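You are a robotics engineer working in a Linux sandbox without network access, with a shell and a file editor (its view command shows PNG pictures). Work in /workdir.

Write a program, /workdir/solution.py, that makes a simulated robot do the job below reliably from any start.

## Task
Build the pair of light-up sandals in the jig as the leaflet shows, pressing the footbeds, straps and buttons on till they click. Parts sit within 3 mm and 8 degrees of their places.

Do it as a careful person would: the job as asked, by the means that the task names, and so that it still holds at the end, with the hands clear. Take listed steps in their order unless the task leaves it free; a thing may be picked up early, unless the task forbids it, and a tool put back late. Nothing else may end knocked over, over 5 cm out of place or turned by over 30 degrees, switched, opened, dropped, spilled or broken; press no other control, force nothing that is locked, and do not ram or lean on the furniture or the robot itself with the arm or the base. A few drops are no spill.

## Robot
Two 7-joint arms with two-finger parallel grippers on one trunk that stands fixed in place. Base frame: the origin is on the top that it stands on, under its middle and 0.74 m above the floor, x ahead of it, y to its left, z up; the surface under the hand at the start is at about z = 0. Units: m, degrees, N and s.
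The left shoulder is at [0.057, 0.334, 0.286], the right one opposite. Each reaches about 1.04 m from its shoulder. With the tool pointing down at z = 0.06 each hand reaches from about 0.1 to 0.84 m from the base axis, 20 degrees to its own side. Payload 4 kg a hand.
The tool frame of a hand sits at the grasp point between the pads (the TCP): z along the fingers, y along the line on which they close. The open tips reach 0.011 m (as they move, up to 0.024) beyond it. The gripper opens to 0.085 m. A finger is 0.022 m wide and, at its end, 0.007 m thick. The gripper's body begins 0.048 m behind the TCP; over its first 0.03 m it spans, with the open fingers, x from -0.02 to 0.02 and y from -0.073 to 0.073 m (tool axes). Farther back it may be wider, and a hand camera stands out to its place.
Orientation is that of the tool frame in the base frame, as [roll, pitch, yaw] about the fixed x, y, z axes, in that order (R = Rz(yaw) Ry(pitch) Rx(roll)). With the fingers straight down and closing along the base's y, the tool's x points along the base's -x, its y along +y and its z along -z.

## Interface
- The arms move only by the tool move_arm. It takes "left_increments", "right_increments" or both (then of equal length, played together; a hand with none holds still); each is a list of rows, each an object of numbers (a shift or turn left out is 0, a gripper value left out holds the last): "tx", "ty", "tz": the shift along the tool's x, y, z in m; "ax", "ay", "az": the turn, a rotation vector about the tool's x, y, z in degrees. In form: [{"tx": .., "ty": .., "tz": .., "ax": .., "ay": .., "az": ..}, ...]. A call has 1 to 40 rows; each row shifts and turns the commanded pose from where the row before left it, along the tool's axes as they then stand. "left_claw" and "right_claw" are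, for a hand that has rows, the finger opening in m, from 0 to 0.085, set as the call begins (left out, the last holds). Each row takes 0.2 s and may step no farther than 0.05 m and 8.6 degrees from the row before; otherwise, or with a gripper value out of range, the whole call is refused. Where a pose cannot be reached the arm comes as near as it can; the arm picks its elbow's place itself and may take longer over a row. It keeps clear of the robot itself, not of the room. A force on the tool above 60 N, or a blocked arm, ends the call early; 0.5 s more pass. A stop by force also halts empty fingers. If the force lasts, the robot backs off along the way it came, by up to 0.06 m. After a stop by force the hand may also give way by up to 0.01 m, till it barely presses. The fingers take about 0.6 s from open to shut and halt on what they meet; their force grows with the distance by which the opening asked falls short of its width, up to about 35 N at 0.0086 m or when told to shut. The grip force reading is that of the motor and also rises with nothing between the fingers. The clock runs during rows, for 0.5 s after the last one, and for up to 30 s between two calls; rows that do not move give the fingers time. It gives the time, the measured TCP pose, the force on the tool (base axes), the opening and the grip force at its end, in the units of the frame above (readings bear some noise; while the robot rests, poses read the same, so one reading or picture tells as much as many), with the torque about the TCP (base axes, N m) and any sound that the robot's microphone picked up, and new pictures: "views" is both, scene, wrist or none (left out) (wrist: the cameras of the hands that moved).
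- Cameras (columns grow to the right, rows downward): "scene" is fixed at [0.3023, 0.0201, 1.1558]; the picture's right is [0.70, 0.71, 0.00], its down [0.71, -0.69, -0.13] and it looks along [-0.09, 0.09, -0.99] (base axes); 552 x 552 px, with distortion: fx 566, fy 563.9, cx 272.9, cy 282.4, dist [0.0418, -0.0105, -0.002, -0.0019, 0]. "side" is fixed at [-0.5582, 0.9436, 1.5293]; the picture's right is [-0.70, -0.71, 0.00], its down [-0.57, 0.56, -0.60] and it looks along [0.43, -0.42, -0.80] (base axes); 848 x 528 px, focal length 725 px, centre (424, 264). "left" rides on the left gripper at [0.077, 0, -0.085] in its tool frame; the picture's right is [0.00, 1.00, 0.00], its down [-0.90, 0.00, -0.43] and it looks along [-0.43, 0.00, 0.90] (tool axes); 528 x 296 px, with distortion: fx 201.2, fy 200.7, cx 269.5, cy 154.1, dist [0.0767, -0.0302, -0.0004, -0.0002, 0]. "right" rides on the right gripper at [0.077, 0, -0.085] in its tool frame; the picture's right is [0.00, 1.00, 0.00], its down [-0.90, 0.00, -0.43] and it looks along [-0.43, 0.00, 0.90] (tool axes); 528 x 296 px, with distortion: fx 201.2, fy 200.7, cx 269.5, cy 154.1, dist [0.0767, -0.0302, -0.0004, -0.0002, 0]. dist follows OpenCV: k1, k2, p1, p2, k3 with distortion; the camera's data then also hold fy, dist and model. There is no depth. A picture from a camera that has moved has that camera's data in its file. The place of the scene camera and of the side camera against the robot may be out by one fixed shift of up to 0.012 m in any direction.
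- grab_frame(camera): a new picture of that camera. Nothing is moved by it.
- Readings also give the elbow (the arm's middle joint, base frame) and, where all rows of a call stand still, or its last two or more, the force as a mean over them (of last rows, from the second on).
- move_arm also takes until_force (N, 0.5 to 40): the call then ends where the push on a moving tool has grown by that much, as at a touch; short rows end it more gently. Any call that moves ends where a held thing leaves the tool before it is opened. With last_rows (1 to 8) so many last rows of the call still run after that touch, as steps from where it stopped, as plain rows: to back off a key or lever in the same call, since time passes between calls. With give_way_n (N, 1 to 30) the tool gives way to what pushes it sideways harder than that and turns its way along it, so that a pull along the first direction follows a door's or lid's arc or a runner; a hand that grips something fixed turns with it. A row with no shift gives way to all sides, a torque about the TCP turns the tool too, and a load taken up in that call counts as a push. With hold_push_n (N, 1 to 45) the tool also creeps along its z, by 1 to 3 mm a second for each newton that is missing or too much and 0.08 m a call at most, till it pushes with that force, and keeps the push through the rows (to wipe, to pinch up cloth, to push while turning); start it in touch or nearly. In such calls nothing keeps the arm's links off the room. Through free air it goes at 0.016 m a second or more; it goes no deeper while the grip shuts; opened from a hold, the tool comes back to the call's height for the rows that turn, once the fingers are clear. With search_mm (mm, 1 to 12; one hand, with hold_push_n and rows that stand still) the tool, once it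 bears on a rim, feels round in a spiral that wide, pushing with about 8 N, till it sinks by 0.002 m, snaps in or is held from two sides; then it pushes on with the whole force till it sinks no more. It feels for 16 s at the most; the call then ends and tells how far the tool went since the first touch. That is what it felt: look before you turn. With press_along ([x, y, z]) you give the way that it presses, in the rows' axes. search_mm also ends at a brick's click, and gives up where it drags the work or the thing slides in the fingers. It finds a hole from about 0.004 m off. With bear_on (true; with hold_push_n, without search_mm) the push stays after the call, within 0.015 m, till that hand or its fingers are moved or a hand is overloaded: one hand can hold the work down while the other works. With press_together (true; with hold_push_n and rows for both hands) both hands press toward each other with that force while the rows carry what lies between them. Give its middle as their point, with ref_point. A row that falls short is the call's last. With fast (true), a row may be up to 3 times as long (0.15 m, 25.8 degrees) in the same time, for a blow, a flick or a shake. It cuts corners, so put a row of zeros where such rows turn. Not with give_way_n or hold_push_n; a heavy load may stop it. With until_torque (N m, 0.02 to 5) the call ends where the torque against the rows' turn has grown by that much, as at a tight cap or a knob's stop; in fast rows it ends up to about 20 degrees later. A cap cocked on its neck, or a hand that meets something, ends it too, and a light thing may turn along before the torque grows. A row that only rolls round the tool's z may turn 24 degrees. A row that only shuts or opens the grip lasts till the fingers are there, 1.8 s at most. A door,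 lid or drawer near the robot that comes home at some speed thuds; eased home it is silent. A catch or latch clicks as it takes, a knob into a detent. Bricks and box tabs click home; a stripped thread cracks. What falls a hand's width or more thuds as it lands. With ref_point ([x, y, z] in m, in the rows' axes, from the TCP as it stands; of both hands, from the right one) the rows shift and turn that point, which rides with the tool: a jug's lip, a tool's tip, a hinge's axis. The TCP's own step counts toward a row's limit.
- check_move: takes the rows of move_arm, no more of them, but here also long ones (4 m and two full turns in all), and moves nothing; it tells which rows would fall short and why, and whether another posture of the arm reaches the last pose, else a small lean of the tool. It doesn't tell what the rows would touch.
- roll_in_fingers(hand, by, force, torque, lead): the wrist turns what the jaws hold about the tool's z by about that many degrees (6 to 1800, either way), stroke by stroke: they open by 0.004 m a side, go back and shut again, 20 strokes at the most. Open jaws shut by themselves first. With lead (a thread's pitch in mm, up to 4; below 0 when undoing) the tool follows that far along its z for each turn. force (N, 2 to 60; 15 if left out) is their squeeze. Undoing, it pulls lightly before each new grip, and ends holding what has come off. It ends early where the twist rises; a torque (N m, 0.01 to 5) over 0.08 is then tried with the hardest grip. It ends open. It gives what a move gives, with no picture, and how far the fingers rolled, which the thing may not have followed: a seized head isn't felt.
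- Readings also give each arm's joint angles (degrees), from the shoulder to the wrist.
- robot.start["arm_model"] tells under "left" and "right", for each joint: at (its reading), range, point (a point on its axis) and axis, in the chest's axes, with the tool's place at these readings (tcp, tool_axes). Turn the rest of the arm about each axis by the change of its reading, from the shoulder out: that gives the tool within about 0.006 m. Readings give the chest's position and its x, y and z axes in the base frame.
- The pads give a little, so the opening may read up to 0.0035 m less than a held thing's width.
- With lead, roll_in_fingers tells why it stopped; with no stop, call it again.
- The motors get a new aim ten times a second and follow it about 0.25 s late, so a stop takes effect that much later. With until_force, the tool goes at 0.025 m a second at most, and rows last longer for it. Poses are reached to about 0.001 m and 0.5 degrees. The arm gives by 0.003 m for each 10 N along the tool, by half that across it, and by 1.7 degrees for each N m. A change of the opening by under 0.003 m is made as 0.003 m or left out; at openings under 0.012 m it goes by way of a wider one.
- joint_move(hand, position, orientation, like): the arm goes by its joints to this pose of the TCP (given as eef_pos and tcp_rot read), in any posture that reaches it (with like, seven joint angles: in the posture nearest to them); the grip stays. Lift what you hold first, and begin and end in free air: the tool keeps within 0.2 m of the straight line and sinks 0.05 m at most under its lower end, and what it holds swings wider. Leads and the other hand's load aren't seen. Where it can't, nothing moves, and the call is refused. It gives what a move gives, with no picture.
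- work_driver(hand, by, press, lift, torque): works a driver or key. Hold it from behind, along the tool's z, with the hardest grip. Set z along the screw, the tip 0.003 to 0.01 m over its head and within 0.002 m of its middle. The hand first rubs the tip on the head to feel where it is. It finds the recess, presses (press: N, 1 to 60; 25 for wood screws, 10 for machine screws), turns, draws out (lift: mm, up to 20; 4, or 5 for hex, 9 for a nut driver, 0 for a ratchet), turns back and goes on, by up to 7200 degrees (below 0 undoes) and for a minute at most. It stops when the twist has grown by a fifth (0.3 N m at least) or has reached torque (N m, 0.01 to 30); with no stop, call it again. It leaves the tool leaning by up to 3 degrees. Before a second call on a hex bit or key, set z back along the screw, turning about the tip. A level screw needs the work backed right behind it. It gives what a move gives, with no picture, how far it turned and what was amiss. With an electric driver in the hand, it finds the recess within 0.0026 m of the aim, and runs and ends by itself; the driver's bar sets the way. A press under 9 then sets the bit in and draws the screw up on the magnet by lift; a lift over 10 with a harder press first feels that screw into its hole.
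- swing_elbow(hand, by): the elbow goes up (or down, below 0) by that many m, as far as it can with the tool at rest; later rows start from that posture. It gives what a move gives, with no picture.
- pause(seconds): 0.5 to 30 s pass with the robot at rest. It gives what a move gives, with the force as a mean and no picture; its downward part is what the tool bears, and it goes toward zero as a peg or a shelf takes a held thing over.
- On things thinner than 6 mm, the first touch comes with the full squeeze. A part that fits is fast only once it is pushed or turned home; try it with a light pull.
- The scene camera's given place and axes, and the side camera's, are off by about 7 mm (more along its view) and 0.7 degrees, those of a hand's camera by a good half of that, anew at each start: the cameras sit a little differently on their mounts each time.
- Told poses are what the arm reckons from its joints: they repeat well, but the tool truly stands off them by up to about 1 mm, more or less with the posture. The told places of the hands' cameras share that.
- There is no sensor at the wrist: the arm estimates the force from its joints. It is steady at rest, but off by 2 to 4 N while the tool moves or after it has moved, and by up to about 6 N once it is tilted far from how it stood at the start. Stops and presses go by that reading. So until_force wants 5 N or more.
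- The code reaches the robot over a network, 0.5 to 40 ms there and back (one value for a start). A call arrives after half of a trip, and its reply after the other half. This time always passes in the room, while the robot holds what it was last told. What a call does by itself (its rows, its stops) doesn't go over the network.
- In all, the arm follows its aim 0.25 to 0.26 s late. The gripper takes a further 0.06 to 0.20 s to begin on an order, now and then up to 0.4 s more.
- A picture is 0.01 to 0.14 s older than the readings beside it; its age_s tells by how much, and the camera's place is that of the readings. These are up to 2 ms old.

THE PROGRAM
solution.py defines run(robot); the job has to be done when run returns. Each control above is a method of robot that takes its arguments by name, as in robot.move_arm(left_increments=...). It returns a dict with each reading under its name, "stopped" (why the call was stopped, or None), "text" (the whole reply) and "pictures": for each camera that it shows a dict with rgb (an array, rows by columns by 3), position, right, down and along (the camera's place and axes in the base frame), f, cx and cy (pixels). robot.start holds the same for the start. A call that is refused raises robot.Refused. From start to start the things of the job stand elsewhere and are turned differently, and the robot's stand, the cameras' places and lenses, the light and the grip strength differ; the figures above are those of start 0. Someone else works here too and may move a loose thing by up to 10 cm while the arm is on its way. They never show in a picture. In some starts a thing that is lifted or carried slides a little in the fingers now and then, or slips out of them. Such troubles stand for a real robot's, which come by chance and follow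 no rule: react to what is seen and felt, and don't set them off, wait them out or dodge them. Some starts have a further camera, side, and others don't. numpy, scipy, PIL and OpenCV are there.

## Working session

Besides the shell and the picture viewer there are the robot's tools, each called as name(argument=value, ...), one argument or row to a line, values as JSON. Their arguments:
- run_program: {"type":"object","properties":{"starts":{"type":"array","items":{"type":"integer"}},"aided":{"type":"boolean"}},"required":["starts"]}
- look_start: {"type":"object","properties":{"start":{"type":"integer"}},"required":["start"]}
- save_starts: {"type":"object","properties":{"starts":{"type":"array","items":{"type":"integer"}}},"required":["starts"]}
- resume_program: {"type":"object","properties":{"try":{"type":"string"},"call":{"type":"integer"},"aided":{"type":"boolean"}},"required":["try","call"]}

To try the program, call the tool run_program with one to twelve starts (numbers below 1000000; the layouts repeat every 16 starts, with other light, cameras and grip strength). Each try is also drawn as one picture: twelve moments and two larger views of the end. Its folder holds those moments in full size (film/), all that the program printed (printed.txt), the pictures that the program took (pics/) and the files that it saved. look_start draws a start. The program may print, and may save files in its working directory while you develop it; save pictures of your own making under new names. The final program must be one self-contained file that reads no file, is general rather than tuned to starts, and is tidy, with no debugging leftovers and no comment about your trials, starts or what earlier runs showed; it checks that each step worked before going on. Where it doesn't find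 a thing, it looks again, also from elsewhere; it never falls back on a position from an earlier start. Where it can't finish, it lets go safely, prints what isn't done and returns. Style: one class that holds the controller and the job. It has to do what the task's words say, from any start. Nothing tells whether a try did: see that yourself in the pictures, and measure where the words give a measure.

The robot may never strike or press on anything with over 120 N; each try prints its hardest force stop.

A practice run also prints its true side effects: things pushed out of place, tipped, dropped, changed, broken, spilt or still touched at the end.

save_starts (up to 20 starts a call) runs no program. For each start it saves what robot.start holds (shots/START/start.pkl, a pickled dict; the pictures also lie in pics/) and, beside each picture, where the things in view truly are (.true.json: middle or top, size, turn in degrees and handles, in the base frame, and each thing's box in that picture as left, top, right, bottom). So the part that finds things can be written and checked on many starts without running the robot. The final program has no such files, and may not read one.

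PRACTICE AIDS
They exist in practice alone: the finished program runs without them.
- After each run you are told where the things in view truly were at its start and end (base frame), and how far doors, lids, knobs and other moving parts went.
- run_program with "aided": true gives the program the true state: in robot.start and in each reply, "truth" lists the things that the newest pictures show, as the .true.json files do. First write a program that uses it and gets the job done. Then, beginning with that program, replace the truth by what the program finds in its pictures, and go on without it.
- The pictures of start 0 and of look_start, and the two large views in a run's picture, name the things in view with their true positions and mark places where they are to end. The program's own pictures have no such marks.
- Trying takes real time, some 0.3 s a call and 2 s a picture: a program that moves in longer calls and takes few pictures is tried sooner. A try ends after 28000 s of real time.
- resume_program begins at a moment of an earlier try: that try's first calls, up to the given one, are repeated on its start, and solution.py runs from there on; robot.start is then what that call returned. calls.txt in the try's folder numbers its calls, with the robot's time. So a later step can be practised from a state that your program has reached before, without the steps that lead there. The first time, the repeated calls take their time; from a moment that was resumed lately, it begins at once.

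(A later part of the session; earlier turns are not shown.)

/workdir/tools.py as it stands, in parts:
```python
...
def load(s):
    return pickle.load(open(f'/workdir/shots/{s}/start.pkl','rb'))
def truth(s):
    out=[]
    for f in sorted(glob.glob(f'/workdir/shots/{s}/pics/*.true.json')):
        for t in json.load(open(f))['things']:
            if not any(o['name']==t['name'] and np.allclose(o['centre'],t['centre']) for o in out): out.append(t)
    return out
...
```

```bash
cd /workdir && cat vision.py && cat models.py
```

```text
from motion import *

# hue and half its range in degrees, least saturation
PAINTS = {"red": (0, 9, 0.55), "orange": (19, 13, 0.6), "brown": (34, 12, 0.4), "yellow": (50, 10, 0.5),
          "green": (125, 22, 0.38), "teal": (178, 16, 0.45), "blue": (232, 26, 0.3), "pink": (337, 15, 0.3)}
LABELS = ["none", "dark", "light", "hidden", *PAINTS]


def frame(place=(0, 0, 0), rot=None, yaw=0.0):
    pose = np.eye(4)
    pose[:3, :3], pose[:3, 3] = turn(UP, yaw) if rot is None else rot, place
    return pose


def nudge(delta):
    return frame(delta[:3], Rotation.from_rotvec(delta[3:]).as_matrix())


def carry(pose, points):
    return points @ pose[:3, :3].T + pose[:3, 3]


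def heading(pose):
    return math.degrees(math.atan2(pose[1, 0], pose[0, 0]))


def circle(radius, count=24):
    angle = np.arange(count) * 2 * np.pi / count
    return np.c_[np.cos(angle), np.sin(angle)] * np.reshape(radius, (-1, 1))


def oblong(width, length, corner=0.0):
    """Counter-clockwise outline of a rectangle with round corners."""
    angle = np.radians(np.add.outer([0, 90, 180, 270], [0, 30, 60, 90] if corner else [45]).ravel())
    signs = np.repeat([[1, 1], [-1, 1], [-1, -1], [1, -1]], len(angle) // 4, axis=0)
    return signs * (np.array([width, length]) / 2 - corner) + corner * np.c_[np.cos(angle), np.sin(angle)]


def level(outline, z):
    return np.c_[outline, np.full(len(outline), z)]


def skin(rings, labels):
    """Faces between successive counter-clockwise rings; labels is broadcast over (ring, corner)."""
    rings = np.array(rings)
    turned = np.roll(rings, -1, axis=1)
    quads = np.stack([rings[:-1], turned[:-1], turned[1:], rings[1:]], 2)
    codes = np.vectorize(LABELS.index)(np.broadcast_to(labels, quads.shape[:2]))
    return quads.reshape(-1, 4, 3), codes.ravel()


def prism(outline, low, high, label, bevel=0.0, top=None, spine=None):
    """Upright prism; its ends are fanned out from the spine, by default from the middle."""
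    spine = np.tile(outline.mean(0), (len(outline), 1)) if spine is None else spine
    rings = [level(spine, low), level(outline, low), level(outline, high - bevel)]
    rings += [level(grown(outline, -bevel), high)] if bevel else []
    labels = [[label]] * (len(rings) - 1) + [[top or label]]
    return skin(rings + [level(spine, high)], labels)


def grown(outline, by):
    sides = unit(np.roll(outline, -1, 0) - outline)
    along = unit(sides + np.roll(sides, 1, 0))
    return outline + by * np.c_[along[:, 1], -along[:, 0]] / (along * sides).sum(1, keepdims=True)


def shape(solids=(), rims=(), twins=None):
    """A part's model, from millimetres: coloured solids, and rims that have the darker side on their left."""
    quads = np.concatenate([s[0] for s in solids] + [np.zeros((0, 4, 3))]) / 1000
    labels = np.concatenate([s[1] for s in solids] + [np.zeros(0, int)])
    if twins is None:
        keys = [tuple(corner) for corner in np.round(quads.reshape(-1, 3) * 1e6).astype(int)]
        ends = [keys[i - i % 4 + (i + 1) % 4] for i in range(len(keys))]
        owner = {pair: i // 4 for i, pair in enumerate(zip(keys, ends))}
        twins = np.array([owner.get(pair, i // 4) for i, pair in enumerate(zip(ends, keys))], int).reshape(-1, 4)
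    lines = [np.stack([rim, np.roll(rim, -1, 0)], 1) for rim in rims]
    return dict(quads=quads, labels=labels, twins=twins, rims=np.concatenate(lines + [np.zeros((0, 2, 3))]) / 1000)


class Vision:
    @staticmethod
    def pixels(view, points):
        """Picture coordinates of points given in the camera's frame."""
        x, y = np.moveaxis(points[..., :2] / np.maximum(points[..., 2:], 1e-3), -1, 0)
        k1, k2, p1, p2, _ = view["dist"]
        r2 = x * x + y * y
        gain = 1 + k1 * np.minimum(r2, 2.5) + k2 * np.minimum(r2, 2.5) ** 2
        u = x * gain + 2 * p1 * x * y + p2 * (r2 + 2 * x * x)
        v = y * gain + p1 * (r2 + 2 * y * y) + 2 * p2 * x * y
        return np.stack([u, v], -1) * view["focal"] + view["centre"]

    def camera(self, view):
        return view["told"] @ self.mount[view["name"]]

    def as_view(self, name, picture):
        axes = np.array([picture[key] for key in ("right", "down", "along")], float).T
        rgb = picture["rgb"].astype(np.float32)
        flat = rgb[:int(len(rgb) * 0.6):3, ::3].reshape(-1, 3)
        grey = flat[(np.ptp(flat, axis=1) < 0.25 * flat.max(1)) & (flat.min(1) > 50) & (flat.max(1) < 235)]
        cast = np.median(grey / grey.mean(1, keepdims=True), axis=0) if len(grey) > 500 else np.ones(3)
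        return dict(name=name, rgb=(rgb / cast).astype(np.float32),
                    told=frame(picture["position"], Rotation.from_matrix(axes).as_matrix()),
                    focal=np.array([picture["f"], picture.get("fy", picture["f"])]),
                    centre=np.array([picture["cx"], picture["cy"]]), dist=picture.get("dist", np.zeros(5)))

    @staticmethod
    def likeness(rgb, paint):
        """From 0 to 1: how well each colour fits the paint."""
        hue, span, least = PAINTS[paint]
        hsv = cv2.cvtColor(rgb.reshape(-1, 1, 3), cv2.COLOR_RGB2HSV).reshape(rgb.shape)
        saturation = np.ptp(rgb, axis=-1) / (hsv[..., 2] + 15)
        return (np.clip(0.5 + (span - abs(wrap(hsv[..., 0] - hue))) / 6, 0, 1)
                * np.clip(0.5 + (saturation - least) / 0.25, 0, 1))

    @staticmethod
    def facing(quads):
        normal = np.cross(quads[:, 2] - quads[:, 0], quads[:, 3] - quads[:, 1])
        return (normal * quads.mean(1)).sum(1) < -1e-14

    @staticmethod
    def first_hit(quads, labels, rays):
        """Label and depth of the nearest face along each ray; all in the camera's frame, rays at unit depth."""
        corners = np.concatenate([quads[:, [0, 1, 2]], quads[:, [0, 2, 3]]])
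        solid = abs(np.linalg.det(corners)) > 1e-13
        if not solid.any():
            return np.zeros(len(rays), int), np.full(len(rays), np.inf)
        inverse = np.linalg.inv(corners[solid]).astype(np.float32)
        a, b, c = (rays.astype(np.float32) @ inverse[:, :, k].T for k in range(3))
        nearness = (a + b + c) * ((a >= 0) & (b >= 0) & (c >= 0))
        nearest, most = nearness.argmax(1), nearness.max(1)
        return np.where(most > 0, np.tile(labels, 2)[solid][nearest], 0), 1 / np.maximum(most, 1e-6)

    def outline(self, view, model, pose, others=()):
        """Points on the edges that the model shows in this view: its own coordinates, direction and the labels
        on their left and right."""
        to_camera = np.linalg.inv(self.camera(view))
        quads, labels = carry(to_camera @ pose, model["quads"]), model["labels"]
        front = self.facing(quads)
        drawn = front[:, None] & (~front[model["twins"]] | (labels[model["twins"]] < labels[:, None]))
        drawn &= (labels != LABELS.index("hidden"))[:, None]
        lines = np.stack([model["quads"], np.roll(model["quads"], -1, 1)], 2)[drawn]
        lines, solid_count = np.concatenate([lines, model["rims"]]), len(lines)
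        ends = carry(to_camera @ pose, lines)
        spans = np.linalg.norm(np.diff(self.pixels(view, ends), axis=1)[:, 0], axis=1) * (ends[..., 2].min(1) > 0.02)
        marks = np.r_[0, np.cumsum(np.minimum(spans, 400))]
        stations = np.arange(0.7, marks[-1], max(1.5, marks[-1] / 450))
        which = np.searchsorted(marks, stations) - 1
        share = ((stations - marks[which]) / np.diff(marks)[which])[:, None]
        source = np.c_[np.r_[np.flatnonzero(drawn), -1 - np.arange(len(model["rims"]))][which], share]
        points = lines[which, 0] * (1 - share) + lines[which, 1] * share
        along = unit(lines[which, 1] - lines[which, 0])
        seen, ahead = (carry(to_camera @ pose, p) for p in (points, points + 1e-4 * along))
        rays = seen / seen[:, 2:]
        across = np.cross(unit(ahead / ahead[:, 2:] - rays), UP) / view["focal"][0]
        quads, labels = [quads[front]], [labels[front]]
        for other, other_pose in others:
            faces = carry(to_camera @ other_pose, other["quads"])
            quads.append(faces[self.facing(faces)])
            labels.append(np.full(len(quads[-1]), LABELS.index("hidden")))
        probes = np.concatenate([rays + k * across for k in (0.03, -0.03, 1.6, -1.6)])
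        hit, depth = (v.reshape(4, -1) for v in self.first_hit(np.concatenate(quads), np.concatenate(labels), probes))
        is_rim = which >= solid_count
        covered = depth < seen[:, 2] - 0.0007
        keep = ~covered[:2].any(0) & ~(covered & (hit == LABELS.index("hidden"))).any(0)
        hit[hit == LABELS.index("hidden")] = 0
        keep &= np.where(is_rim, ~covered.any(0), (hit[0] != hit[1]) & (hit[0] == hit[2]) & (hit[1] == hit[3]))
        sides = np.where(is_rim, [[LABELS.index("dark")], [0]], hit[:2]).T
        return points[keep], along[keep], sides[keep], source[keep]

    def match(self, view, model, pose, radius, others=()):
        """Find the model's edges in the picture, at most radius pixels from where this pose puts them."""
        points, along, sides, source = self.outline(view, model, pose, others)
        to_camera = np.linalg.inv(self.camera(view)) @ pose
        at = self.pixels(view, carry(to_camera, points))
        tangent = unit(self.pixels(view, carry(to_camera, points + 1e-4 * along)) - at)
        normal = np.c_[-tangent[:, 1], tangent[:, 0]]
        inside = ((at > 3) & (at < np.array(view["rgb"].shape[1::-1]) - 4)).all(1)
        points, sides, at, tangent, normal, source = (v[inside] for v in (points, sides, at, tangent, normal, source))
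        if not len(points):
            return dict(view=view, points=points, at=at, normal=normal, source=source, expected=0)
        steps = np.arange(-radius - 2, radius + 2.1, 0.5)
        spots = (at[:, None] + steps[:, None] * normal[:, None]).astype(np.float32)
        profile = sum(cv2.remap(view["rgb"], spots + np.float32(k * tangent[:, None]), None, cv2.INTER_CUBIC,
                                borderMode=cv2.BORDER_REPLICATE) for k in (-0.7, 0, 0.7)).clip(0) / 3
        grey = profile.mean(2)
        shade, slope = np.log(grey + 12), grey[:, 2:] - grey[:, :-2]
        strength = np.zeros_like(grey[:, 4:-4])
        sharpness = abs(slope)
        chroma = np.linalg.norm((profile - grey[..., None])[:, 2:] - (profile - grey[..., None])[:, :-2], axis=2)
        for code in set(sides.ravel()) - {0}:
            for side, sign in ((0, 1), (1, -1)):
                rows = sides[:, side] == code
                if not rows.any():
                    continue
                if LABELS[code] in PAINTS:
                    fit = self.likeness(profile[rows], LABELS[code])
                    step = np.clip(sign * (fit[:, 1:-7] - fit[:, 7:-1]), 0, 1)
                    strength[rows] = np.maximum(strength[rows], step * chroma[rows, 3:-3] / 25)
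                    sharpness[rows] = chroma[rows]
                else:
                    rows &= sides.max(1) <= LABELS.index("light")
                    rise = shade[rows, 5:-3] - shade[rows, 3:-5]
                    strength[rows] = rise * sign * (5 if LABELS[code] == "dark" else -5)
        peaks = np.where(sharpness[:, 3:-3] >= np.maximum(sharpness[:, 2:-4], sharpness[:, 4:-2]), strength, 0)
        best = (np.sqrt(peaks.clip(0)) * np.exp(-0.5 * (steps[4:-4] / radius) ** 2)).argmax(1)
        rows = np.arange(len(best))
        before, peak, after = (sharpness[rows, best + k] for k in (2, 3, 4))
        offset = steps[best + 4] + 0.25 * (after - before) / np.maximum(2 * peak - before - after, 1e-6)
        found = peaks[rows, best] > 0.25
        return dict(view=view, points=points[found], at=(at + offset[:, None] * normal)[found], normal=normal[found],
                    source=source[found], expected=len(points))

    def misses(self, match, pose, camera=None):
        camera = self.camera(match["view"]) if camera is None else camera
        at = self.pixels(match["view"], carry(np.linalg.inv(camera) @ pose, match["points"]))
        return ((at - match["at"]) * match["normal"]).sum(1)

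    def fit(self, views, model, pose, sigma, radii=(5, 3, 2), pivot=None, others=(), prior=None):
        """Pose at which the model's edges meet those in the pictures, and the share of its edges that do.

        sigma is how far it may shift (mm) and turn (degrees) from the prior, along and about the pivot's axes."""
        prior = pose if prior is None else prior
        pivot = prior if pivot is None else pivot
        sigma = np.r_[np.array(sigma[:3]) / 1000, np.radians(sigma[3:])] + 1e-7
        rest = np.linalg.inv(pivot) @ prior
        first = np.linalg.inv(pivot) @ pose @ np.linalg.inv(rest)
        delta = np.r_[first[:3, 3], Rotation.from_matrix(first[:3, :3]).as_rotvec()]
        for radius in radii:
            matches = [self.match(view, model, pose, radius, [*others, *view.get("hiders", ())]) for view in views]
            count = sum(len(m["points"]) for m in matches)
            if count < 6:
                return pose, 0.0

            def errors(d):
                return np.concatenate([self.misses(m, pivot @ nudge(d) @ rest) for m in matches])

            now = errors(delta)
            slopes = np.stack([(errors(delta + 1e-5 * axis) - now) / 1e-5 for axis in np.eye(6)], 1)
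            change = np.zeros(6)
            for scale in (0.6, 0.4, 0.25, 0.18, 0.18, 0.18):
                weight = 1 / (1 + ((now + slopes @ change) / (scale * radius)) ** 2) * 500 * len(views) / max(count, 40)
                change = -np.linalg.solve((slopes.T * weight) @ slopes + np.diag(sigma ** -2),
                                          (slopes.T * weight) @ now + delta / sigma ** 2)
            delta = delta + change
            pose = pivot @ nudge(delta) @ rest
        return pose, (abs(errors(delta)) < 0.7).sum() / sum(m["expected"] for m in matches)
from vision import *
from scipy.interpolate import CubicSpline

# The right outsole's outline in mm: x to the little toe's side, y toward the toes.
SOLE = np.array([
    (3.0, -87.7), (15.2, -83.9), (25.2, -75.1), (30.5, -63.1), (31.3, -50.3), (31.0, -38.1), (30.6, -26.1),
    (31.8, -12.6), (32.3, 0.2), (33.9, 12.1), (38.3, 25.8), (38.9, 39.0), (39.0, 51.2), (35.9, 63.3), (28.2, 73.7),
    (18.0, 81.0), (6.3, 85.6), (-6.0, 87.6), (-18.5, 87.4), (-29.9, 81.8), (-36.7, 70.2), (-39.1, 56.7), (-39.2, 44.2),
    (-39.0, 30.7), (-36.9, 20.0), (-32.9, 7.3), (-32.4, -8.0), (-29.8, -20.1), (-27.7, -30.7), (-30.8, -41.9),
    (-31.4, -54.1), (-29.7, -66.9), (-21.7, -79.1), (-9.8, -86.3), (3.0, -87.7)])
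NEST_X, NEST_FLOOR, JIG_TOP = 53.36, 10.6, 15.0
SOLE_TOP, BED_FLOOR, POCKET_FLOOR = 17.9, 14.0, 5.0


def sole_outline(side, by=0.0):
    points = CubicSpline(np.arange(len(SOLE)), SOLE, bc_type="periodic")(np.arange(0, len(SOLE) - 1, 0.5))
    points = grown(points, by)
    return points if side == "right" else points[::-1] * [-1, 1]


def sole_spine(outline):
    return np.c_[np.zeros(len(outline)), outline[:, 1].clip(-55, 50)]


def jig_shape():
    solids = []
    for side, x in (("left", -NEST_X), ("right", NEST_X)):
        rim = sole_outline(side, 0.64)
        rings = [level(grown(rim, 8), JIG_TOP), level(rim, JIG_TOP), level(rim, NEST_FLOOR),
                 level(sole_spine(rim), NEST_FLOOR)]
        solids.append(skin(np.array(rings) + [x, 0, 0], [["dark"], ["dark"], ["light"]]))
    return shape(solids)


def outsole_shape(side, filled=0):
    """The outsole's rims; the first `filled` of the light's, shank's and cushion's pockets are left out."""
    pockets = [oblong(21.4, 28.4, 3) + [0, -56.6], oblong(13.3, 39.4, 3) + [0, -11.1], circle(17.77, 32) + [0, 41.5]]
    slots = [oblong(13.6, 4.6) + [0, -83.2]]
    for x, y, length in ((34.14, 39.4, 17.6), (27.1, -3.0, 17.6), (26.7, -53.6, 13.6)):
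        slots += [oblong(4.6, length) + [sign * x, y] for sign in (-1, 1)]
    rims = [level(p, BED_FLOOR) for p in pockets[filled:]] + [level(s, SOLE_TOP) for s in slots]
    outline = sole_outline(side)
    model = shape([prism(outline, 0, BED_FLOOR - 0.5, "hidden", spine=sole_spine(outline))],
                  rims + [level(outline[::-1], SOLE_TOP)])
    return dict(model, patch=shape([prism(grown(p, -1), BED_FLOOR - 1, BED_FLOOR, "brown") for p in pockets]))


def footbed_shape(side):
    outline = sole_outline(side, -9.45)
    return shape([prism(outline, 0, 9.65, "teal", 0.8, spine=sole_spine(outline))])


def band(path, outward, wide, widths, bead, body, trim):
    """A strap along a path, with a piping of radius `bead` on both edges."""
    angle = np.radians([-40, 0, 45, 90, 135, 180, 220])
    rings = []
    for point, out, width in zip(path, outward, widths):
        half = np.c_[bead * np.cos(angle), width / 2 - bead + bead * np.sin(angle)]
        half[[0, -1], 0] = 1.62, -1.62
        section = np.vstack([half, -half])
        rings.append(point + section[:, :1] * out + section[:, 1:] * wide)
    return skin([np.tile(path[0], (14, 1)), *rings, np.tile(path[-1], (14, 1))], ([trim] * 6 + [body]) * 2)


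def bow(half_span, foot, knee, crown, power):
    """Points and outward normals of an arch on two straight legs, from its right foot to its left."""
    angle = np.linspace(0, np.pi, 19)
    x, rise = np.sign(np.cos(angle)) * abs(np.cos(angle)) ** power, abs(np.sin(angle)) ** power
    points = np.vstack([[half_span, foot], np.c_[half_span * x, knee + (crown - knee) * rise], [-half_span, foot]])
    along = unit(np.gradient(points, axis=0))
    along[:2], along[-2:] = (0, 1), (0, -1)
    return points, np.c_[along[:, 1], -along[:, 0]]


def arch_shape(half_span, crown, boss, stud, body, trim):
    points, outward = bow(half_span, 10.2, 17.2, crown, 0.85)
    widths = 19.2 + 4.7 * (points[:, 1] - 10.2) / (crown - 10.2)
    solids = [band(np.insert(points, 1, 0, 1), np.insert(outward, 1, 0, 1), np.array([0, 1, 0]), widths, 1.9, body, trim),
              prism(circle(7.5, 16), crown, boss, body), prism(circle(3.05, 16), boss, stud, "light", 1.0)]
    return shape(solids + [prism(oblong(3.2, 15.9) + [x, 0], 0, 10.2, body) for x in (-half_span, half_span)])


def heel_shape():
    points, outward = bow(26.72, -18.8, -10.1, 17.0, 1.0)
    legs = [oblong(3.2, 12.1) + [x, 12.75] for x in (-26.72, 26.72)] + [oblong(12.1, 3.2) + [0, -17]]
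    return shape([band(level(-points, 37.6), level(outward, 0), UP, np.full(len(points), 20.2), 1.1, "orange", "blue")]
                 + [prism(leg, 0, 29.5, "orange") for leg in legs])


def flower_shape():
    angle = np.radians(wrap(np.arange(48) * 7.5, 60))
    petals = circle(6.35 * np.cos(angle) + np.sqrt(4.66 ** 2 - (6.35 * np.sin(angle)) ** 2), 48)
    return shape([prism(petals, 5.3, 9.5, "yellow"), prism(circle(7.5), 0, 5.3, "yellow"),
                  prism(circle(3.5), 9.5, 10, "light")])


def finger_shape(opening):
    """The two pads in the tool's frame, with the links behind them."""
    half, tip = 500 * opening + 0.35, 1000 * tip_reach(opening) - 1.2
    solids = []
    for sign in (-1, 1):
        quads, labels = prism(oblong(21.9, 37, 4.7) + [0, tip - 18.5], *sorted([sign * half, sign * (half + 7.7)]), "dark")
        solids += [(quads[..., [0, 2, 1]] * [1, -1, 1], labels),
                   prism(oblong(28, 40) + [0, sign * (half + 20)], -70, tip - 33, "hidden"),
                   prism(oblong(18, 14) + [0, sign * (half + 12)], -40, tip - 14, "hidden")]
    return shape(solids)


def part_shapes():
    shapes = {
        "light module": shape([prism(oblong(20, 27, 3.1), 0, 8.55, "green", 0.7), prism(circle(6.3), 8.55, 8.7, "light")]),
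        "arch shank": shape([prism(oblong(12, 38, 2.7), 0, 8.6, "dark", 1.4)]),
        "ball cushion": shape([prism(circle(17, 32), 0, 8.6, "pink", 1.3)]),
        "toe strap": arch_shape(34.15, 41.9, 44.3, 48.6, "orange", "blue"),
        "instep strap": arch_shape(27.15, 52.8, 55.4, 59.5, "blue", "orange"),
        "heel strap": heel_shape(),
        "round button": shape([prism(circle(7.8), 0, 10.4, "red", 0.6)]),
        "flower button": flower_shape()}
    for side in HANDS:
        shapes[side + " outsole"], shapes[side + " footbed"] = outsole_shape(side), footbed_shape(side)
    return shapes
```

```bash
cd /workdir && cat solution.py && cat tools.py && cat s7.py && cat fitshape.py
```

```text
import sys,pickle; sys.path.insert(0,'/workdir')
from motion import *
def run(robot):
    m=Motion(robot); m.bench=(0.275,0.175,0); S=[]
    def snap(h,tag):
        p=dict(robot.grab_frame(camera=h)['pictures'][h]); p.update(tag=tag,cam=h,tool=m.pose(h),width=m.opening(h),q=m.joints(h)); S.append(p)
    print(m.reach('right',[(0,[(np.array([0.36,-0.27,0.36]),down(0))])]))
    def view(t,dist,az,el,tag):
        # camera looks at t from azimuth az, el degrees off vertical (25.5 = tool straight down)
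        R=down(az)@turn(np.array([0,1.,0]),25.5-el)
        p=np.array(t)-R@(CAMERA_PLACE+dist*unit(CAMERA_AXES[:,2]-0.15*CAMERA_AXES[:,1]))
        if m.reach('left',[(0,[(p,R)])],floor=0.02,margin=0.005) is None: print('no',tag,az,el);return
        snap('left',tag)
    for az in (0,45,90,135,180,-135,-90,-45):
        view([0.275,0.175,0.01],0.22,az,25.5,'jig')
    for az in (0,90,180,-90):
        view([0.275,0.175,0.01],0.2,az,0,'jig')
        view([0.275,0.175,0.01],0.3,az,45,'jig')
    for tag,t,d in (('outR',[0.334,0.018,0.01],0.16),('instep',[0.418,0.196,0.03],0.15),('heel',[0.432,0.434,0.025],0.15),('toe',[0.116,0.641,0.025],0.15),('bedR',[0.268,0.486,0.005],0.16),('light',[0.244,0.709,0.004],0.15),('shank',[0.336,0.633,0.004],0.15),('flower',[0.387,0.501,0.004],0.15),('round',[0.449,0.099,0.004],0.15),('cushion',[0.098,-0.084,0.004],0.16)):
        y0={'instep':-137,'heel':-68,'toe':-154}.get(tag,0)
        big=tag in('outR','instep','heel','toe')
        for az in ((0,45,90,135,180,-135,-90,-45) if big else (0,90,180,-90)):
            view(t,d,az+y0,25.5 if az%90 else 50,tag)
            if az%90==0: view(t,d,az+y0,10,tag)
    pickle.dump(S,open('shots.pkl','wb'))
import pickle, json, numpy as np, cv2, glob
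def load(s):
    return pickle.load(open(f'/workdir/shots/{s}/start.pkl','rb'))
def truth(s):
    out=[]
    for f in sorted(glob.glob(f'/workdir/shots/{s}/pics/*.true.json')):
        for t in json.load(open(f))['things']:
            if not any(o['name']==t['name'] and np.allclose(o['centre'],t['centre']) for o in out): out.append(t)
    return out
def save(name,rgb,scale=1):
    if scale!=1: rgb=cv2.resize(rgb,None,fx=scale,fy=scale,interpolation=cv2.INTER_CUBIC)
    cv2.imwrite(f'/workdir/tmp/{name}.png',rgb[...,::-1])
def ray(p,uv):
    K=np.array([[p['f'],0,p['cx']],[0,p.get('fy',p['f']),p['cy']],[0,0,1.]])
    n=cv2.undistortPoints(np.array(uv,float).reshape(-1,1,2),K,np.array(p.get('dist',np.zeros(5)),float)).reshape(-1,2)
    return n[:,:1]*p['right']+n[:,1:]*p['down']+p['along']
def onplane(p,uv,z=0):
    d=ray(p,uv); return p['position']+d*((z-p['position'][2])/d[:,2])[:,None]
def tri(obs):
    A=np.zeros((3,3));b=np.zeros(3)
    for p,uv in obs:
        d=ray(p,uv)[0];d/=np.linalg.norm(d);M=np.eye(3)-np.outer(d,d);A+=M;b+=M@p['position']
    return np.linalg.solve(A,b)
def project(p,X):
    d=np.asarray(X,float)-p['position']; z=d@p['along']; x=d@p['right']/z; y=d@p['down']/z
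    k=p.get('dist',np.zeros(5)); r=x*x+y*y; g=1+k[0]*r+k[1]*r*r+k[4]*r**3
    u=x*g+2*k[2]*x*y+k[3]*(r+2*x*x); v=y*g+k[2]*(r+2*y*y)+2*k[3]*x*y
    bad=(z<=0)|(r>2.6)
    return np.where(bad[...,None],-1e4,np.stack([p['cx']+p['f']*u,p['cy']+p.get('fy',p['f'])*v],-1))
def rectify(p,x0,x1,y0,y1,res,z=0):
    xs=np.arange(x1,x0,-res);ys=np.arange(y1,y0,-res)
    X=np.stack(list(np.meshgrid(xs,ys,indexing='ij'))+[np.full((len(xs),len(ys)),z)],-1)
    uv=project(p,X).astype(np.float32)
    return cv2.remap(p['rgb'],uv[...,0],uv[...,1],cv2.INTER_LINEAR)
def crop(s,X,half,scale,size=None):
    c=project(s,np.array(X,float)); M=np.array([[scale,0,half*scale-c[0]*scale],[0,scale,half*scale-c[1]*scale]])
    return cv2.warpAffine(s['rgb'],M,(int(2*half*scale),)*2,flags=cv2.INTER_CUBIC)
def grid(ims,n):
    ims=list(ims)+[np.zeros_like(ims[0])]*(-len(ims)%n)
    return np.vstack([np.hstack(ims[i:i+n]) for i in range(0,len(ims),n)])
from fitshape import V,tools,pickle,overlay
from models import *
import time
S=pickle.load(open('runs/005_start0/shots.pkl','rb')); v=V()
W=[v.as_view('left',s) for s in S]
v.mount=pickle.load(open('tmp/mount1.pkl','rb'))[0]; M=part_shapes(); M['jig']=jig_shape(); F=finger_shape(.0852)
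T={'light':('light module',244.74,707.82,-136.23),'shank':('arch shank',336.26,632.33,-109.89),'cushion':('ball cushion',97.62,-83.28,0),'round':('round button',447.96,98.98,0),'flower':('flower button',386.38,500.23,-124.23),'bedR':('right footbed',267.25,485.58,-61.36),'outR':('right outsole',286.05,-29.3,-98.87),'jig':('jig',274.4,170.19,-90.06),'toe':('toe strap',116.4,640.5,-153.74),'instep':('instep strap',417.5,196.29,-137.15),'heel':('heel strap',431.84,433.25,-68.16)}
for tag,(n,x,y,a) in T.items():
    P=frame([x/1e3,y/1e3,0],yaw=a); R=[];t=time.time()
    for i,(w,s) in enumerate(zip(W,S)):
        if s['tag']!=tag or i in(14,15,16): continue
        w['hiders']=[(F,frame(*s['tool']))]
        Q,q=v.fit([w],M[n],P@nudge([.001,-.001,0,0,0,.03]),(5,5,5,0,0,10)); Q2,q2=v.fit([w],M[n],P@nudge([.001,-.001,0,0,0,.03]),(5,5,0,0,0,10))
        R.append([*(Q-P)[:3,3]*1e3,*(Q2-P)[:2,3]*1e3,wrap(heading(Q2)-a),q2])
    print(n,'z:',np.array(R)[:,2].round(1),'xy rms z fixed',np.std(R,0)[3:6].round(2),'mean',np.mean(R,0)[3:6].round(2),'q',np.array(R)[:,6].min().round(2),round((time.time()-t)/len(R)/2,2),'s')
from vision import *
import pickle, tools
np.set_printoptions(precision=2,suppress=True,linewidth=200)
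class V(Vision):
    def __init__(s): s.mount={k:np.eye(4) for k in ('left','right','scene','side')}
def pts(model,src):
    i=src[:,0].astype(int);t=src[:,1:]
    L=np.stack([model['quads'],np.roll(model['quads'],-1,1)],2).reshape(-1,2,3)
    L=np.concatenate([L,model['rims'][::-1]])[i]
    return L[:,0]*(1-t)+L[:,1]*t
def bundle(v,items,radii=(6,4,2,2),mount=True,pervw=0.0003,hand='left',verbose=True):
    """items: dict(build=f(params)->(solids,rims), x=params, sig=prior sigmas, pose=[x,y,yaw], views=[..])"""
    views=list({id(w):w for it in items for w in it['views']}.values())
    for w in views: w.setdefault('told0',w['told'].copy())
    for radius in radii:
        rows=[];cols=0;blocks=[]
        nm=6; cols=nm
        vi={id(w):nm+3*k for k,w in enumerate(views)}; cols+=3*len(views)
        prior=[(np.arange(6),np.zeros(6),np.array([.01]*3+[.02]*3) if mount else np.full(6,1e-8))]
        for w in views: prior.append((vi[id(w)]+np.arange(3),w['told'][:3,3]-w['told0'][:3,3],np.full(3,pervw+1e-9)))
        J=[];r=[];st=[]
        for it in items:
            it.setdefault('x0',np.array(it['x'],float)); it['x']=np.array(it['x'],float)
            m=shape(*it['build'](it['x'])); P=frame([*it['pose'][:2],it.get('z',0)],yaw=it['pose'][2]); it['col']=cols; n=len(it['x'])
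            ms=[shape(*it['build'](it['x']+0.01*np.eye(n)[k]),twins=m['twins']) for k in range(n)]
            prior.append((cols+np.arange(3),np.zeros(3),np.array([.01,.01,.1]))); prior.append((cols+3+np.arange(n),it['x']-it['x0'],np.broadcast_to(it['sig'],n)+1e-6))
            ex=0;rr=[]
            for w in it['views']:
                M=v.match(w,m,P,radius,it.get('others',lambda w:())(w)); ex+=M['expected']
                if not len(M['points']): continue
                C=v.camera(w); r0=v.misses(M,P); blk=[]
                for k in range(6): blk.append((k,(v.misses(M,P,C@nudge(np.eye(6)[k]*1e-5))-r0)/1e-5))
                for k in range(3): blk.append((vi[id(w)]+k,(v.misses(M,P,frame(np.eye(3)[k]*1e-5)@C)-r0)/1e-5))
                for k,d in enumerate((frame([1e-5,0,0])@P,frame([0,1e-5,0])@P,P@frame(yaw=np.degrees(1e-5)))): blk.append((cols+k,(v.misses(M,d)-r0)/1e-5))
                for k in range(n): blk.append((cols+3+k,(v.misses(dict(M,points=pts(ms[k],M['source'])),P)-r0)/0.01))
                J.append(blk);r.append(r0);rr.append(r0)
            rr=np.concatenate(rr); st.append(f"{it['name']} {len(rr)}/{ex} med {np.median(abs(rr)):.2f}")
            cols+=3+n
        A=np.zeros((sum(map(len,r)),cols));o=0
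        for blk,r0 in zip(J,r):
            for c,d in blk: A[o:o+len(r0),c]=d
            o+=len(r0)
        r=np.concatenate(r); dx=np.zeros(cols)
        for _ in range(8):
            e=r+A@dx; w_=1/(1+(e/(0.2*radius))**2)/1.0
            H=A.T@(A*w_[:,None]);g=A.T@(w_*r)
            for idx,cur,sg in prior: H[idx,idx]+=1/sg**2; g[idx]+=cur/sg**2
            dx=-np.linalg.solve(H,g)
        v.mount[hand]=v.mount[hand]@nudge(dx[:6])
        for w in views: w['told'][:3,3]+=dx[vi[id(w)]:vi[id(w)]+3]
        for it in items:
            c=it['col']; it['pose']=np.array(it['pose'],float)+dx[c:c+3]*[1,1,180/np.pi]; it['x']=it['x']+dx[c+3:c+3+len(it['x'])]
    if verbose:
        print(' | '.join(st)); M=v.mount[hand]; print('mount',M[:3,3]*1e3,Rotation.from_matrix(M[:3,:3]).as_rotvec(degrees=True),'view shift rms',np.std([w['told'][:3,3]-w['told0'][:3,3] for w in views],0)*1e3)
        for it in items: print(it['name'],np.array(it['pose'])*[1e3,1e3,1],it['x'])
def overlay(v,w,items,centre,half,scale,radius=2):
    c=v.pixels(w,carry(np.linalg.inv(v.camera(w)),np.array(centre,float))); half=np.broadcast_to(half,2)
    M=np.array([[scale,0,(half[0]-c[0])*scale],[0,scale,(half[1]-c[1])*scale]])
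    im=cv2.warpAffine(w['rgb'],M,(int(2*half[0]*scale),int(2*half[1]*scale)),flags=cv2.INTER_CUBIC).clip(0,255).astype(np.uint8)
    for m,P in items:
        p=v.outline(w,m,P)[0]; at=v.pixels(w,carry(np.linalg.inv(v.camera(w))@P,p))
        for a in at@M[:,:2].T+M[:,2]: cv2.circle(im,tuple(np.round(a*16).astype(int).tolist()),14,(0,255,0),-1,cv2.LINE_AA,4)
    return im
def placed(it): return shape(*it['build'](it['x'])),frame([*it['pose'][:2],it.get('z',0)],yaw=it['pose'][2])
def flower(R,r):
    a=np.radians(wrap(np.arange(48)*7.5,60)); c=R-r
    return circle(c*np.cos(a)+np.sqrt(np.maximum(r*r-(c*np.sin(a))**2,0)),48)
def rect(v,w,P,z,hx,hy,res):
    xs=np.arange(-hx,hx,res)+res/2;ys=np.arange(hy,-hy,-res)-res/2
    X=np.stack([*np.meshgrid(xs,ys),np.full((len(ys),len(xs)),z)],-1)/1000
    uv=v.pixels(w,carry(np.linalg.inv(v.camera(w))@P,X)).astype(np.float32)
    return cv2.remap(w['rgb'],uv,None,cv2.INTER_CUBIC).clip(0,255)
def ruled(im,hx,hy,res,step=10):
    im=im.copy()
    for k in np.arange(-200,201,step):
        c=int(round((k+hx)/res)); r=int(round((hy-k)/res)); col=np.array([255,0,0]) if k==0 else np.array([0,0,255])
        if 0<=c<im.shape[1]: im[::4,c]=col
        if 0<=r<im.shape[0]: im[r,::4]=col
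    return im.astype(np.uint8)
from scipy.interpolate import CubicSpline
def smooth(knots,n=3):
    k=np.vstack([knots,knots[:1]]); return CubicSpline(np.arange(len(k)),k,bc_type='periodic')(np.arange(len(knots)*n)/n)
def resample(poly,n):
    k=np.vstack([poly,poly[:1]]); s=np.r_[0,np.cumsum(np.linalg.norm(np.diff(k,axis=0),axis=1))]; t=np.arange(n)*s[-1]/n
    return np.c_[np.interp(t,s,k[:,0]),np.interp(t,s,k[:,1])]
def normals(k): return grown(k,1)-k
def spine(o): return np.c_[np.zeros(len(o)),np.clip(o[:,1],-55,50)]
def mirror(o): return o[::-1]*[-1,1]
def swept(path,outward,wide,section,labels):
    rings=path[:,None]+section[None,:,:1]*outward[:,None]+section[None,:,1:]*wide
    return skin([np.tile(path[0],(len(section),1)),*rings,np.tile(path[-1],(len(section),1))],labels)
def piped(width,thick,r):
    a=np.radians([-40,0,45,90,135,180,220]); end=np.c_[r*np.cos(a),width/2-r+r*np.sin(a)]; end[[0,-1],0]=thick/2,-thick/2
    return np.vstack([end,-end])
def arch(x,body,trim):
    a,h0,h1,top,e,width,thick,r,tw,br,bt,sr,st,sb=x
    t=np.radians(np.linspace(0,180,19)); c,s_=np.cos(t),np.sin(t)
    xz=np.vstack([[a,h0],np.c_[a*np.sign(c)*abs(c)**e,h1+(top-h1)*abs(s_)**e],[-a,h0]])
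    d=unit(np.gradient(xz,axis=0)); d[[0,1]]=[0,1]; d[[-2,-1]]=[0,-1]
    path=np.c_[xz[:,0],np.zeros(len(xz)),xz[:,1]]; out=np.c_[d[:,1],np.zeros(len(d)),-d[:,0]]
    so=[swept(path,out,np.array([0,1.,0]),piped(width,thick,r),([trim]*6+[body])*2)]
    so+=[prism(oblong(3.2,tw)+[s*a,0],0,h0,body) for s in (1,-1)]
    so+=[prism(circle(br,16),top,bt,body),prism(circle(sr,16),bt,st,'light',sb)]
    return so,[]
def heel(x):
    a,y0,y1,y2,z0,z1,thick,r,tw=x
    t=np.radians(np.linspace(0,-180,17)); xy=np.vstack([[a,y0],np.c_[a*np.cos(t),y1+(y1-y2)*np.sin(t)],[-a,y0]])[::-1]
    d=unit(np.gradient(xy,axis=0)); d[[0,1]]=[0,-1]; d[[-2,-1]]=[0,1]
    path=level(xy,0); out=np.c_[d[:,1],-d[:,0],np.zeros(len(d))]
    ang=np.radians([-40,0,45,90,135,180,220]); end=np.c_[r*np.cos(ang),z1-r+r*np.sin(ang)]; end[[0,-1],0]=thick/2,-thick/2
    sec=np.vstack([end,[[-thick/2,z0],[thick/2,z0]]])[::-1]
    so=[swept(level(xy,0),out,UP,sec,['orange','orange']+['blue']*6+['orange'])]
    so+=[prism(oblong(3.2,tw)+[s*a,y0-tw/2],0,z0,'orange') for s in (1,-1)]+[prism(oblong(tw,3.2)+[0,y2],0,z0,'orange')]
    return so,[]
def band(path,outward,wide,widths,thick,r,body,trim):
    rings=[p+sec[:,:1]*o+sec[:,1:]*wide for p,o,sec in zip(path,outward,(piped(w,thick,r) for w in widths))]
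    return skin([np.tile(path[0],(14,1)),*rings,np.tile(path[-1],(14,1))],([trim]*6+[body])*2)
def arch(x,body,trim):
    a,h0,h1,top,e,width,thick,r,tw,br,bt,sr,st,sb,w0,pw=x
    t=np.radians(np.linspace(0,180,19)); c,s_=np.cos(t),np.sin(t)
    xz=np.vstack([[a,h0],np.c_[a*np.sign(c)*abs(c)**e,h1+(top-h1)*abs(s_)**e],[-a,h0]])
    d=unit(np.gradient(xz,axis=0)); d[[0,1]]=[0,1]; d[[-2,-1]]=[0,-1]
    path=np.c_[xz[:,0],np.zeros(len(xz)),xz[:,1]]; out=np.c_[d[:,1],np.zeros(len(d)),-d[:,0]]
    so=[band(path,out,np.array([0,1.,0]),width+(w0-width)*abs((top-xz[:,1])/(top-h0))**pw,thick,r,body,trim)]
    so+=[prism(oblong(3.2,tw)+[s*a,0],0,h0,body) for s in (1,-1)]
    so+=[prism(circle(br,16),top,bt,body),prism(circle(sr,16),bt,st,'light',sb)]
    return so,[]
def heel(x):
    a,y0,y1,y2,z0,z1,thick,r,tw,e=x
    t=np.radians(np.linspace(0,-180,17)); xy=np.vstack([[a,y0],np.c_[a*np.sign(np.cos(t))*abs(np.cos(t))**e,y1-(y1-y2)*abs(np.sin(t))**e],[-a,y0]])[::-1]
    d=unit(np.gradient(xy,axis=0)); d[[0,1]]=[0,-1]; d[[-2,-1]]=[0,1]
    out=np.c_[d[:,1],-d[:,0],np.zeros(len(d))]
    so=[band(level(xy,(z0+z1)/2),-out,UP,np.full(19,z1-z0),thick,r,'orange','blue')]
    so+=[prism(oblong(3.2,tw)+[s*a,y0-tw/2],0,z0+2,'orange') for s in (1,-1)]+[prism(oblong(tw,3.2)+[0,y2],0,z0+2,'orange')]
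    return so,[]
```

View /workdir/start0/pics/000_scene.png

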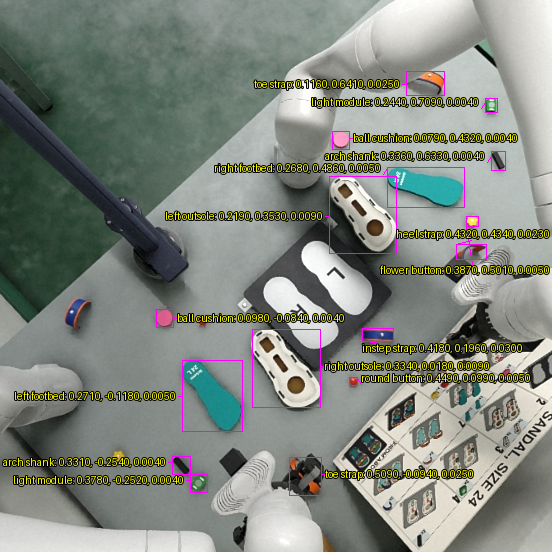

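```bash
cd /workdir && ls tmp runs runs/005_start0 | head -80; python3 -c "
import tools
s=tools.load(0)
for k,v in s.items():
    if k not in('pictures','text','arm_model'): print(k,v)
print(s['text'][:3000])
for k,p in s['pictures'].items(): print(k,{a:b for a,b in p.items() if a!='rgb'})
for t in tools.truth(0): print(t)
"
```

```text
runs:
002_start5
003_start0
004_start0
005_start0

runs/005_start0:
calls.txt
film
film.png
pics
printed.txt
shots.pkl
solution.py

tmp:
a.png
b.png
l0.png
leafA.png
leafB.png
leafC.png
mount0.pkl
mount1.pkl
rooms.png
scenes0.png
scenes1.png
scenes2.png
scenes3.png
side5.png
stopped None
time 0.0
left_eef_pos [0.4703, 0.2714, 0.3055]
left_tcp_rot [180.0, 0.0, 179.9]
left_contact_force [0.0, 0.0, 0.0]
left_wrist_torque [0.0, 0.0, 0.0]
left_gripper_width 0.0852
left_finger_force 0.0
left_joint angles [-33.7, 27.0, -64.0, 87.7, 24.4, 80.7, 148.2]
left_elbow [0.2099, 0.441, 0.663]
right_eef_pos [0.4464, -0.1083, 0.2996]
right_tcp_rot [-180.0, 0.0, -179.9]
right_contact_force [0.0, 0.0, 0.0]
right_wrist_torque [0.0, 0.0, 0.0]
right_gripper_width 0.0852
right_finger_force 0.0
right_joint angles [7.8, 22.7, -32.5, 83.2, 12.3, 77.7, 139.1]
right_elbow [0.218, -0.3149, 0.6751]
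chest position [-0.0001, -0.0, 0.286]
chest axes [[1.0, 0.0, 0.0], [0.0, 1.0, 0.0], [0.0, 0.0, 1.0]]
time: 0.0
left_eef_pos: [0.4703, 0.2714, 0.3055]
left_tcp_rot: [180.0, 0.0, 179.9]
left_contact_force: [0.0, 0.0, 0.0]
left_wrist_torque: [0.0, 0.0, 0.0]
left_gripper_width: 0.0852
left_finger_force: 0.0
left_joint angles: [-33.7, 27.0, -64.0, 87.7, 24.4, 80.7, 148.2]
left_elbow: [0.2099, 0.441, 0.663]
right_eef_pos: [0.4464, -0.1083, 0.2996]
right_tcp_rot: [-180.0, 0.0, -179.9]
right_contact_force: [0.0, 0.0, 0.0]
right_wrist_torque: [0.0, 0.0, 0.0]
right_gripper_width: 0.0852
right_finger_force: 0.0
right_joint angles: [7.8, 22.7, -32.5, 83.2, 12.3, 77.7, 139.1]
right_elbow: [0.218, -0.3149, 0.6751]
chest position: [-0.0001, -0.0, 0.286]
chest axes: [[1.0, 0.0, 0.0], [0.0, 1.0, 0.0], [0.0, 0.0, 1.0]]
scene {'position': array([0.3023, 0.0201, 1.1558]), 'right': array([0.6991, 0.715 , 0.    ]), 'down': array([ 0.7088, -0.6931, -0.1312]), 'along': array([-0.0938,  0.0917, -0.9914]), 'f': 566.0, 'cx': 272.9, 'cy': 282.4, 'fy': 563.9, 'dist': array([ 0.0418, -0.0105, -0.002 , -0.0019,  0.    ]), 'model': 'radial', 'age_s': 0.077}
right {'position': array([ 0.3693, -0.1088,  0.3844]), 'right': array([-7.e-04,  1.e+00, -3.e-04]), 'down': array([9.028e-01, 8.000e-04, 4.300e-01]), 'along': array([ 4.300e-01,  1.000e-04, -9.028e-01]), 'f': 201.2, 'cx': 269.5, 'cy': 154.1, 'fy': 200.7, 'dist': array([ 0.0767, -0.0302, -0.0004, -0.0002,  0.    ]), 'model': 'radial', 'age_s': 0.07}
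left {'position': array([0.3937, 0.2714, 0.39  ]), 'right': array([1.6e-03, 1.0e+00, 1.0e-04]), 'down': array([ 0.9032, -0.0015,  0.4292]), 'along': array([ 4.292e-01, -6.000e-04, -9.032e-01]), 'f': 201.2, 'cx': 269.5, 'cy': 154.1, 'fy': 200.7, 'dist': array([ 0.0767, -0.0302, -0.0004, -0.0002,  0.    ]), 'model': 'radial', 'age_s': 0.089}
side {'position': array([-0.5582,  0.9436,  1.5293]), 'right': array([-0.7014, -0.7128,  0.    ]), 'down': array([-0.5708,  0.5617, -0.5989]), 'along': array([ 0.4269, -0.42  , -0.8008]), 'f': 725.3, 'cx': 424.0, 'cy': 264.0, 'age_s': 0.076}
{'name': 'left outsole', 'centre': [0.219, 0.353, 0.009], 'size': [0.078, 0.174, 0.018], 'yaw': -96.0, 'tilt': 0, 'foot_top_z': [0.0, 0.018]}
{'name': 'light module', 'centre': [0.244, 0.709, 0.004], 'size': [0.02, 0.027, 0.009], 'yaw': -136.0, 'tilt': 0, 'foot_top_z': [0.0, 0.009]}
{'name': 'arch shank', 'centre': [0.336, 0.633, 0.004], 'size': [0.012, 0.038, 0.009], 'yaw': -110.0, 'tilt': 0, 'foot_top_z': [0.0, 0.009], 'box': [491, 2, 518, 31]}
{'name': 'ball cushion', 'centre': [0.079, 0.432, 0.004], 'size': [0.034, 0.034, 0.009], 'yaw': -171.0, 'tilt': 0, 'foot_top_z': [0.0, 0.009]}
{'name': 'right outsole', 'centre': [0.334, 0.018, 0.009], 'size': [0.078, 0.174, 0.018], 'yaw': -98.0, 'tilt': 0, 'foot_top_z': [0.0, 0.018], 'box': [75, -6, 139, 74]}
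{'name': 'light module', 'centre': [0.378, -0.252, 0.004], 'size': [0.02, 0.027, 0.009], 'yaw': -174.0, 'tilt': 0, 'foot_top_z': [0.0, 0.009]}
{'name': 'arch shank', 'centre': [0.331, -0.254, 0.004], 'size': [0.012, 0.038, 0.009], 'yaw': -91.0, 'tilt': 0, 'foot_top_z': [0.0, 0.009]}
{'name': 'ball cushion', 'centre': [0.098, -0.084, 0.004], 'size': [0.034, 0.034, 0.009], 'yaw': 46.0, 'tilt': 0, 'foot_top_z': [0.0, 0.009]}
{'name': 'left footbed', 'centre': [0.271, -0.118, 0.005], 'size': [0.059, 0.156, 0.01], 'yaw': -94.0, 'tilt': 0, 'foot_top_z': [0.0, 0.01], 'box': [-9, -5, 35, 24]}
{'name': 'toe strap', 'centre': [0.116, 0.641, 0.025], 'size': [0.071, 0.023, 0.05], 'yaw': -154.0, 'tilt': 0, 'foot_top_z': [0.0, 0.05]}
{'name': 'flower button', 'centre': [0.387, 0.501, 0.005], 'size': [0.022, 0.02, 0.01], 'yaw': -124.0, 'tilt': 0, 'foot_top_z': [0.0, 0.01], 'box': [403, 44, 419, 61]}
{'name': 'instep strap', 'centre': [0.418, 0.196, 0.03], 'size': [0.057, 0.023, 0.06], 'yaw': -137.0, 'tilt': 0, 'foot_top_z': [0.0, 0.061], 'box': [208, 56, 244, 91]}
{'name': 'round button', 'centre': [0.449, 0.099, 0.005], 'size': [0.016, 0.016, 0.01], 'yaw': -141.0, 'tilt': 0, 'foot_top_z': [0.0, 0.011], 'box': [170, 85, 182, 96]}
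{'name': 'heel strap', 'centre': [0.432, 0.434, 0.023], 'size': [0.056, 0.037, 0.046], 'yaw': -68.0, 'tilt': 0, 'foot_top_z': [0.0, 0.046], 'box': [347, 70, 395, 103]}
{'name': 'right footbed', 'centre': [0.268, 0.486, 0.005], 'size': [0.059, 0.156, 0.01], 'yaw': -61.0, 'tilt': 0, 'foot_top_z': [0.0, 0.01], 'box': [407, -6, 456, 17]}
{'name': 'toe strap', 'centre': [0.509, -0.094, 0.025], 'size': [0.071, 0.023, 0.05], 'yaw': 177.0, 'tilt': 0, 'foot_top_z': [0.0, 0.05], 'box': [47, 102, 89, 143]}
```

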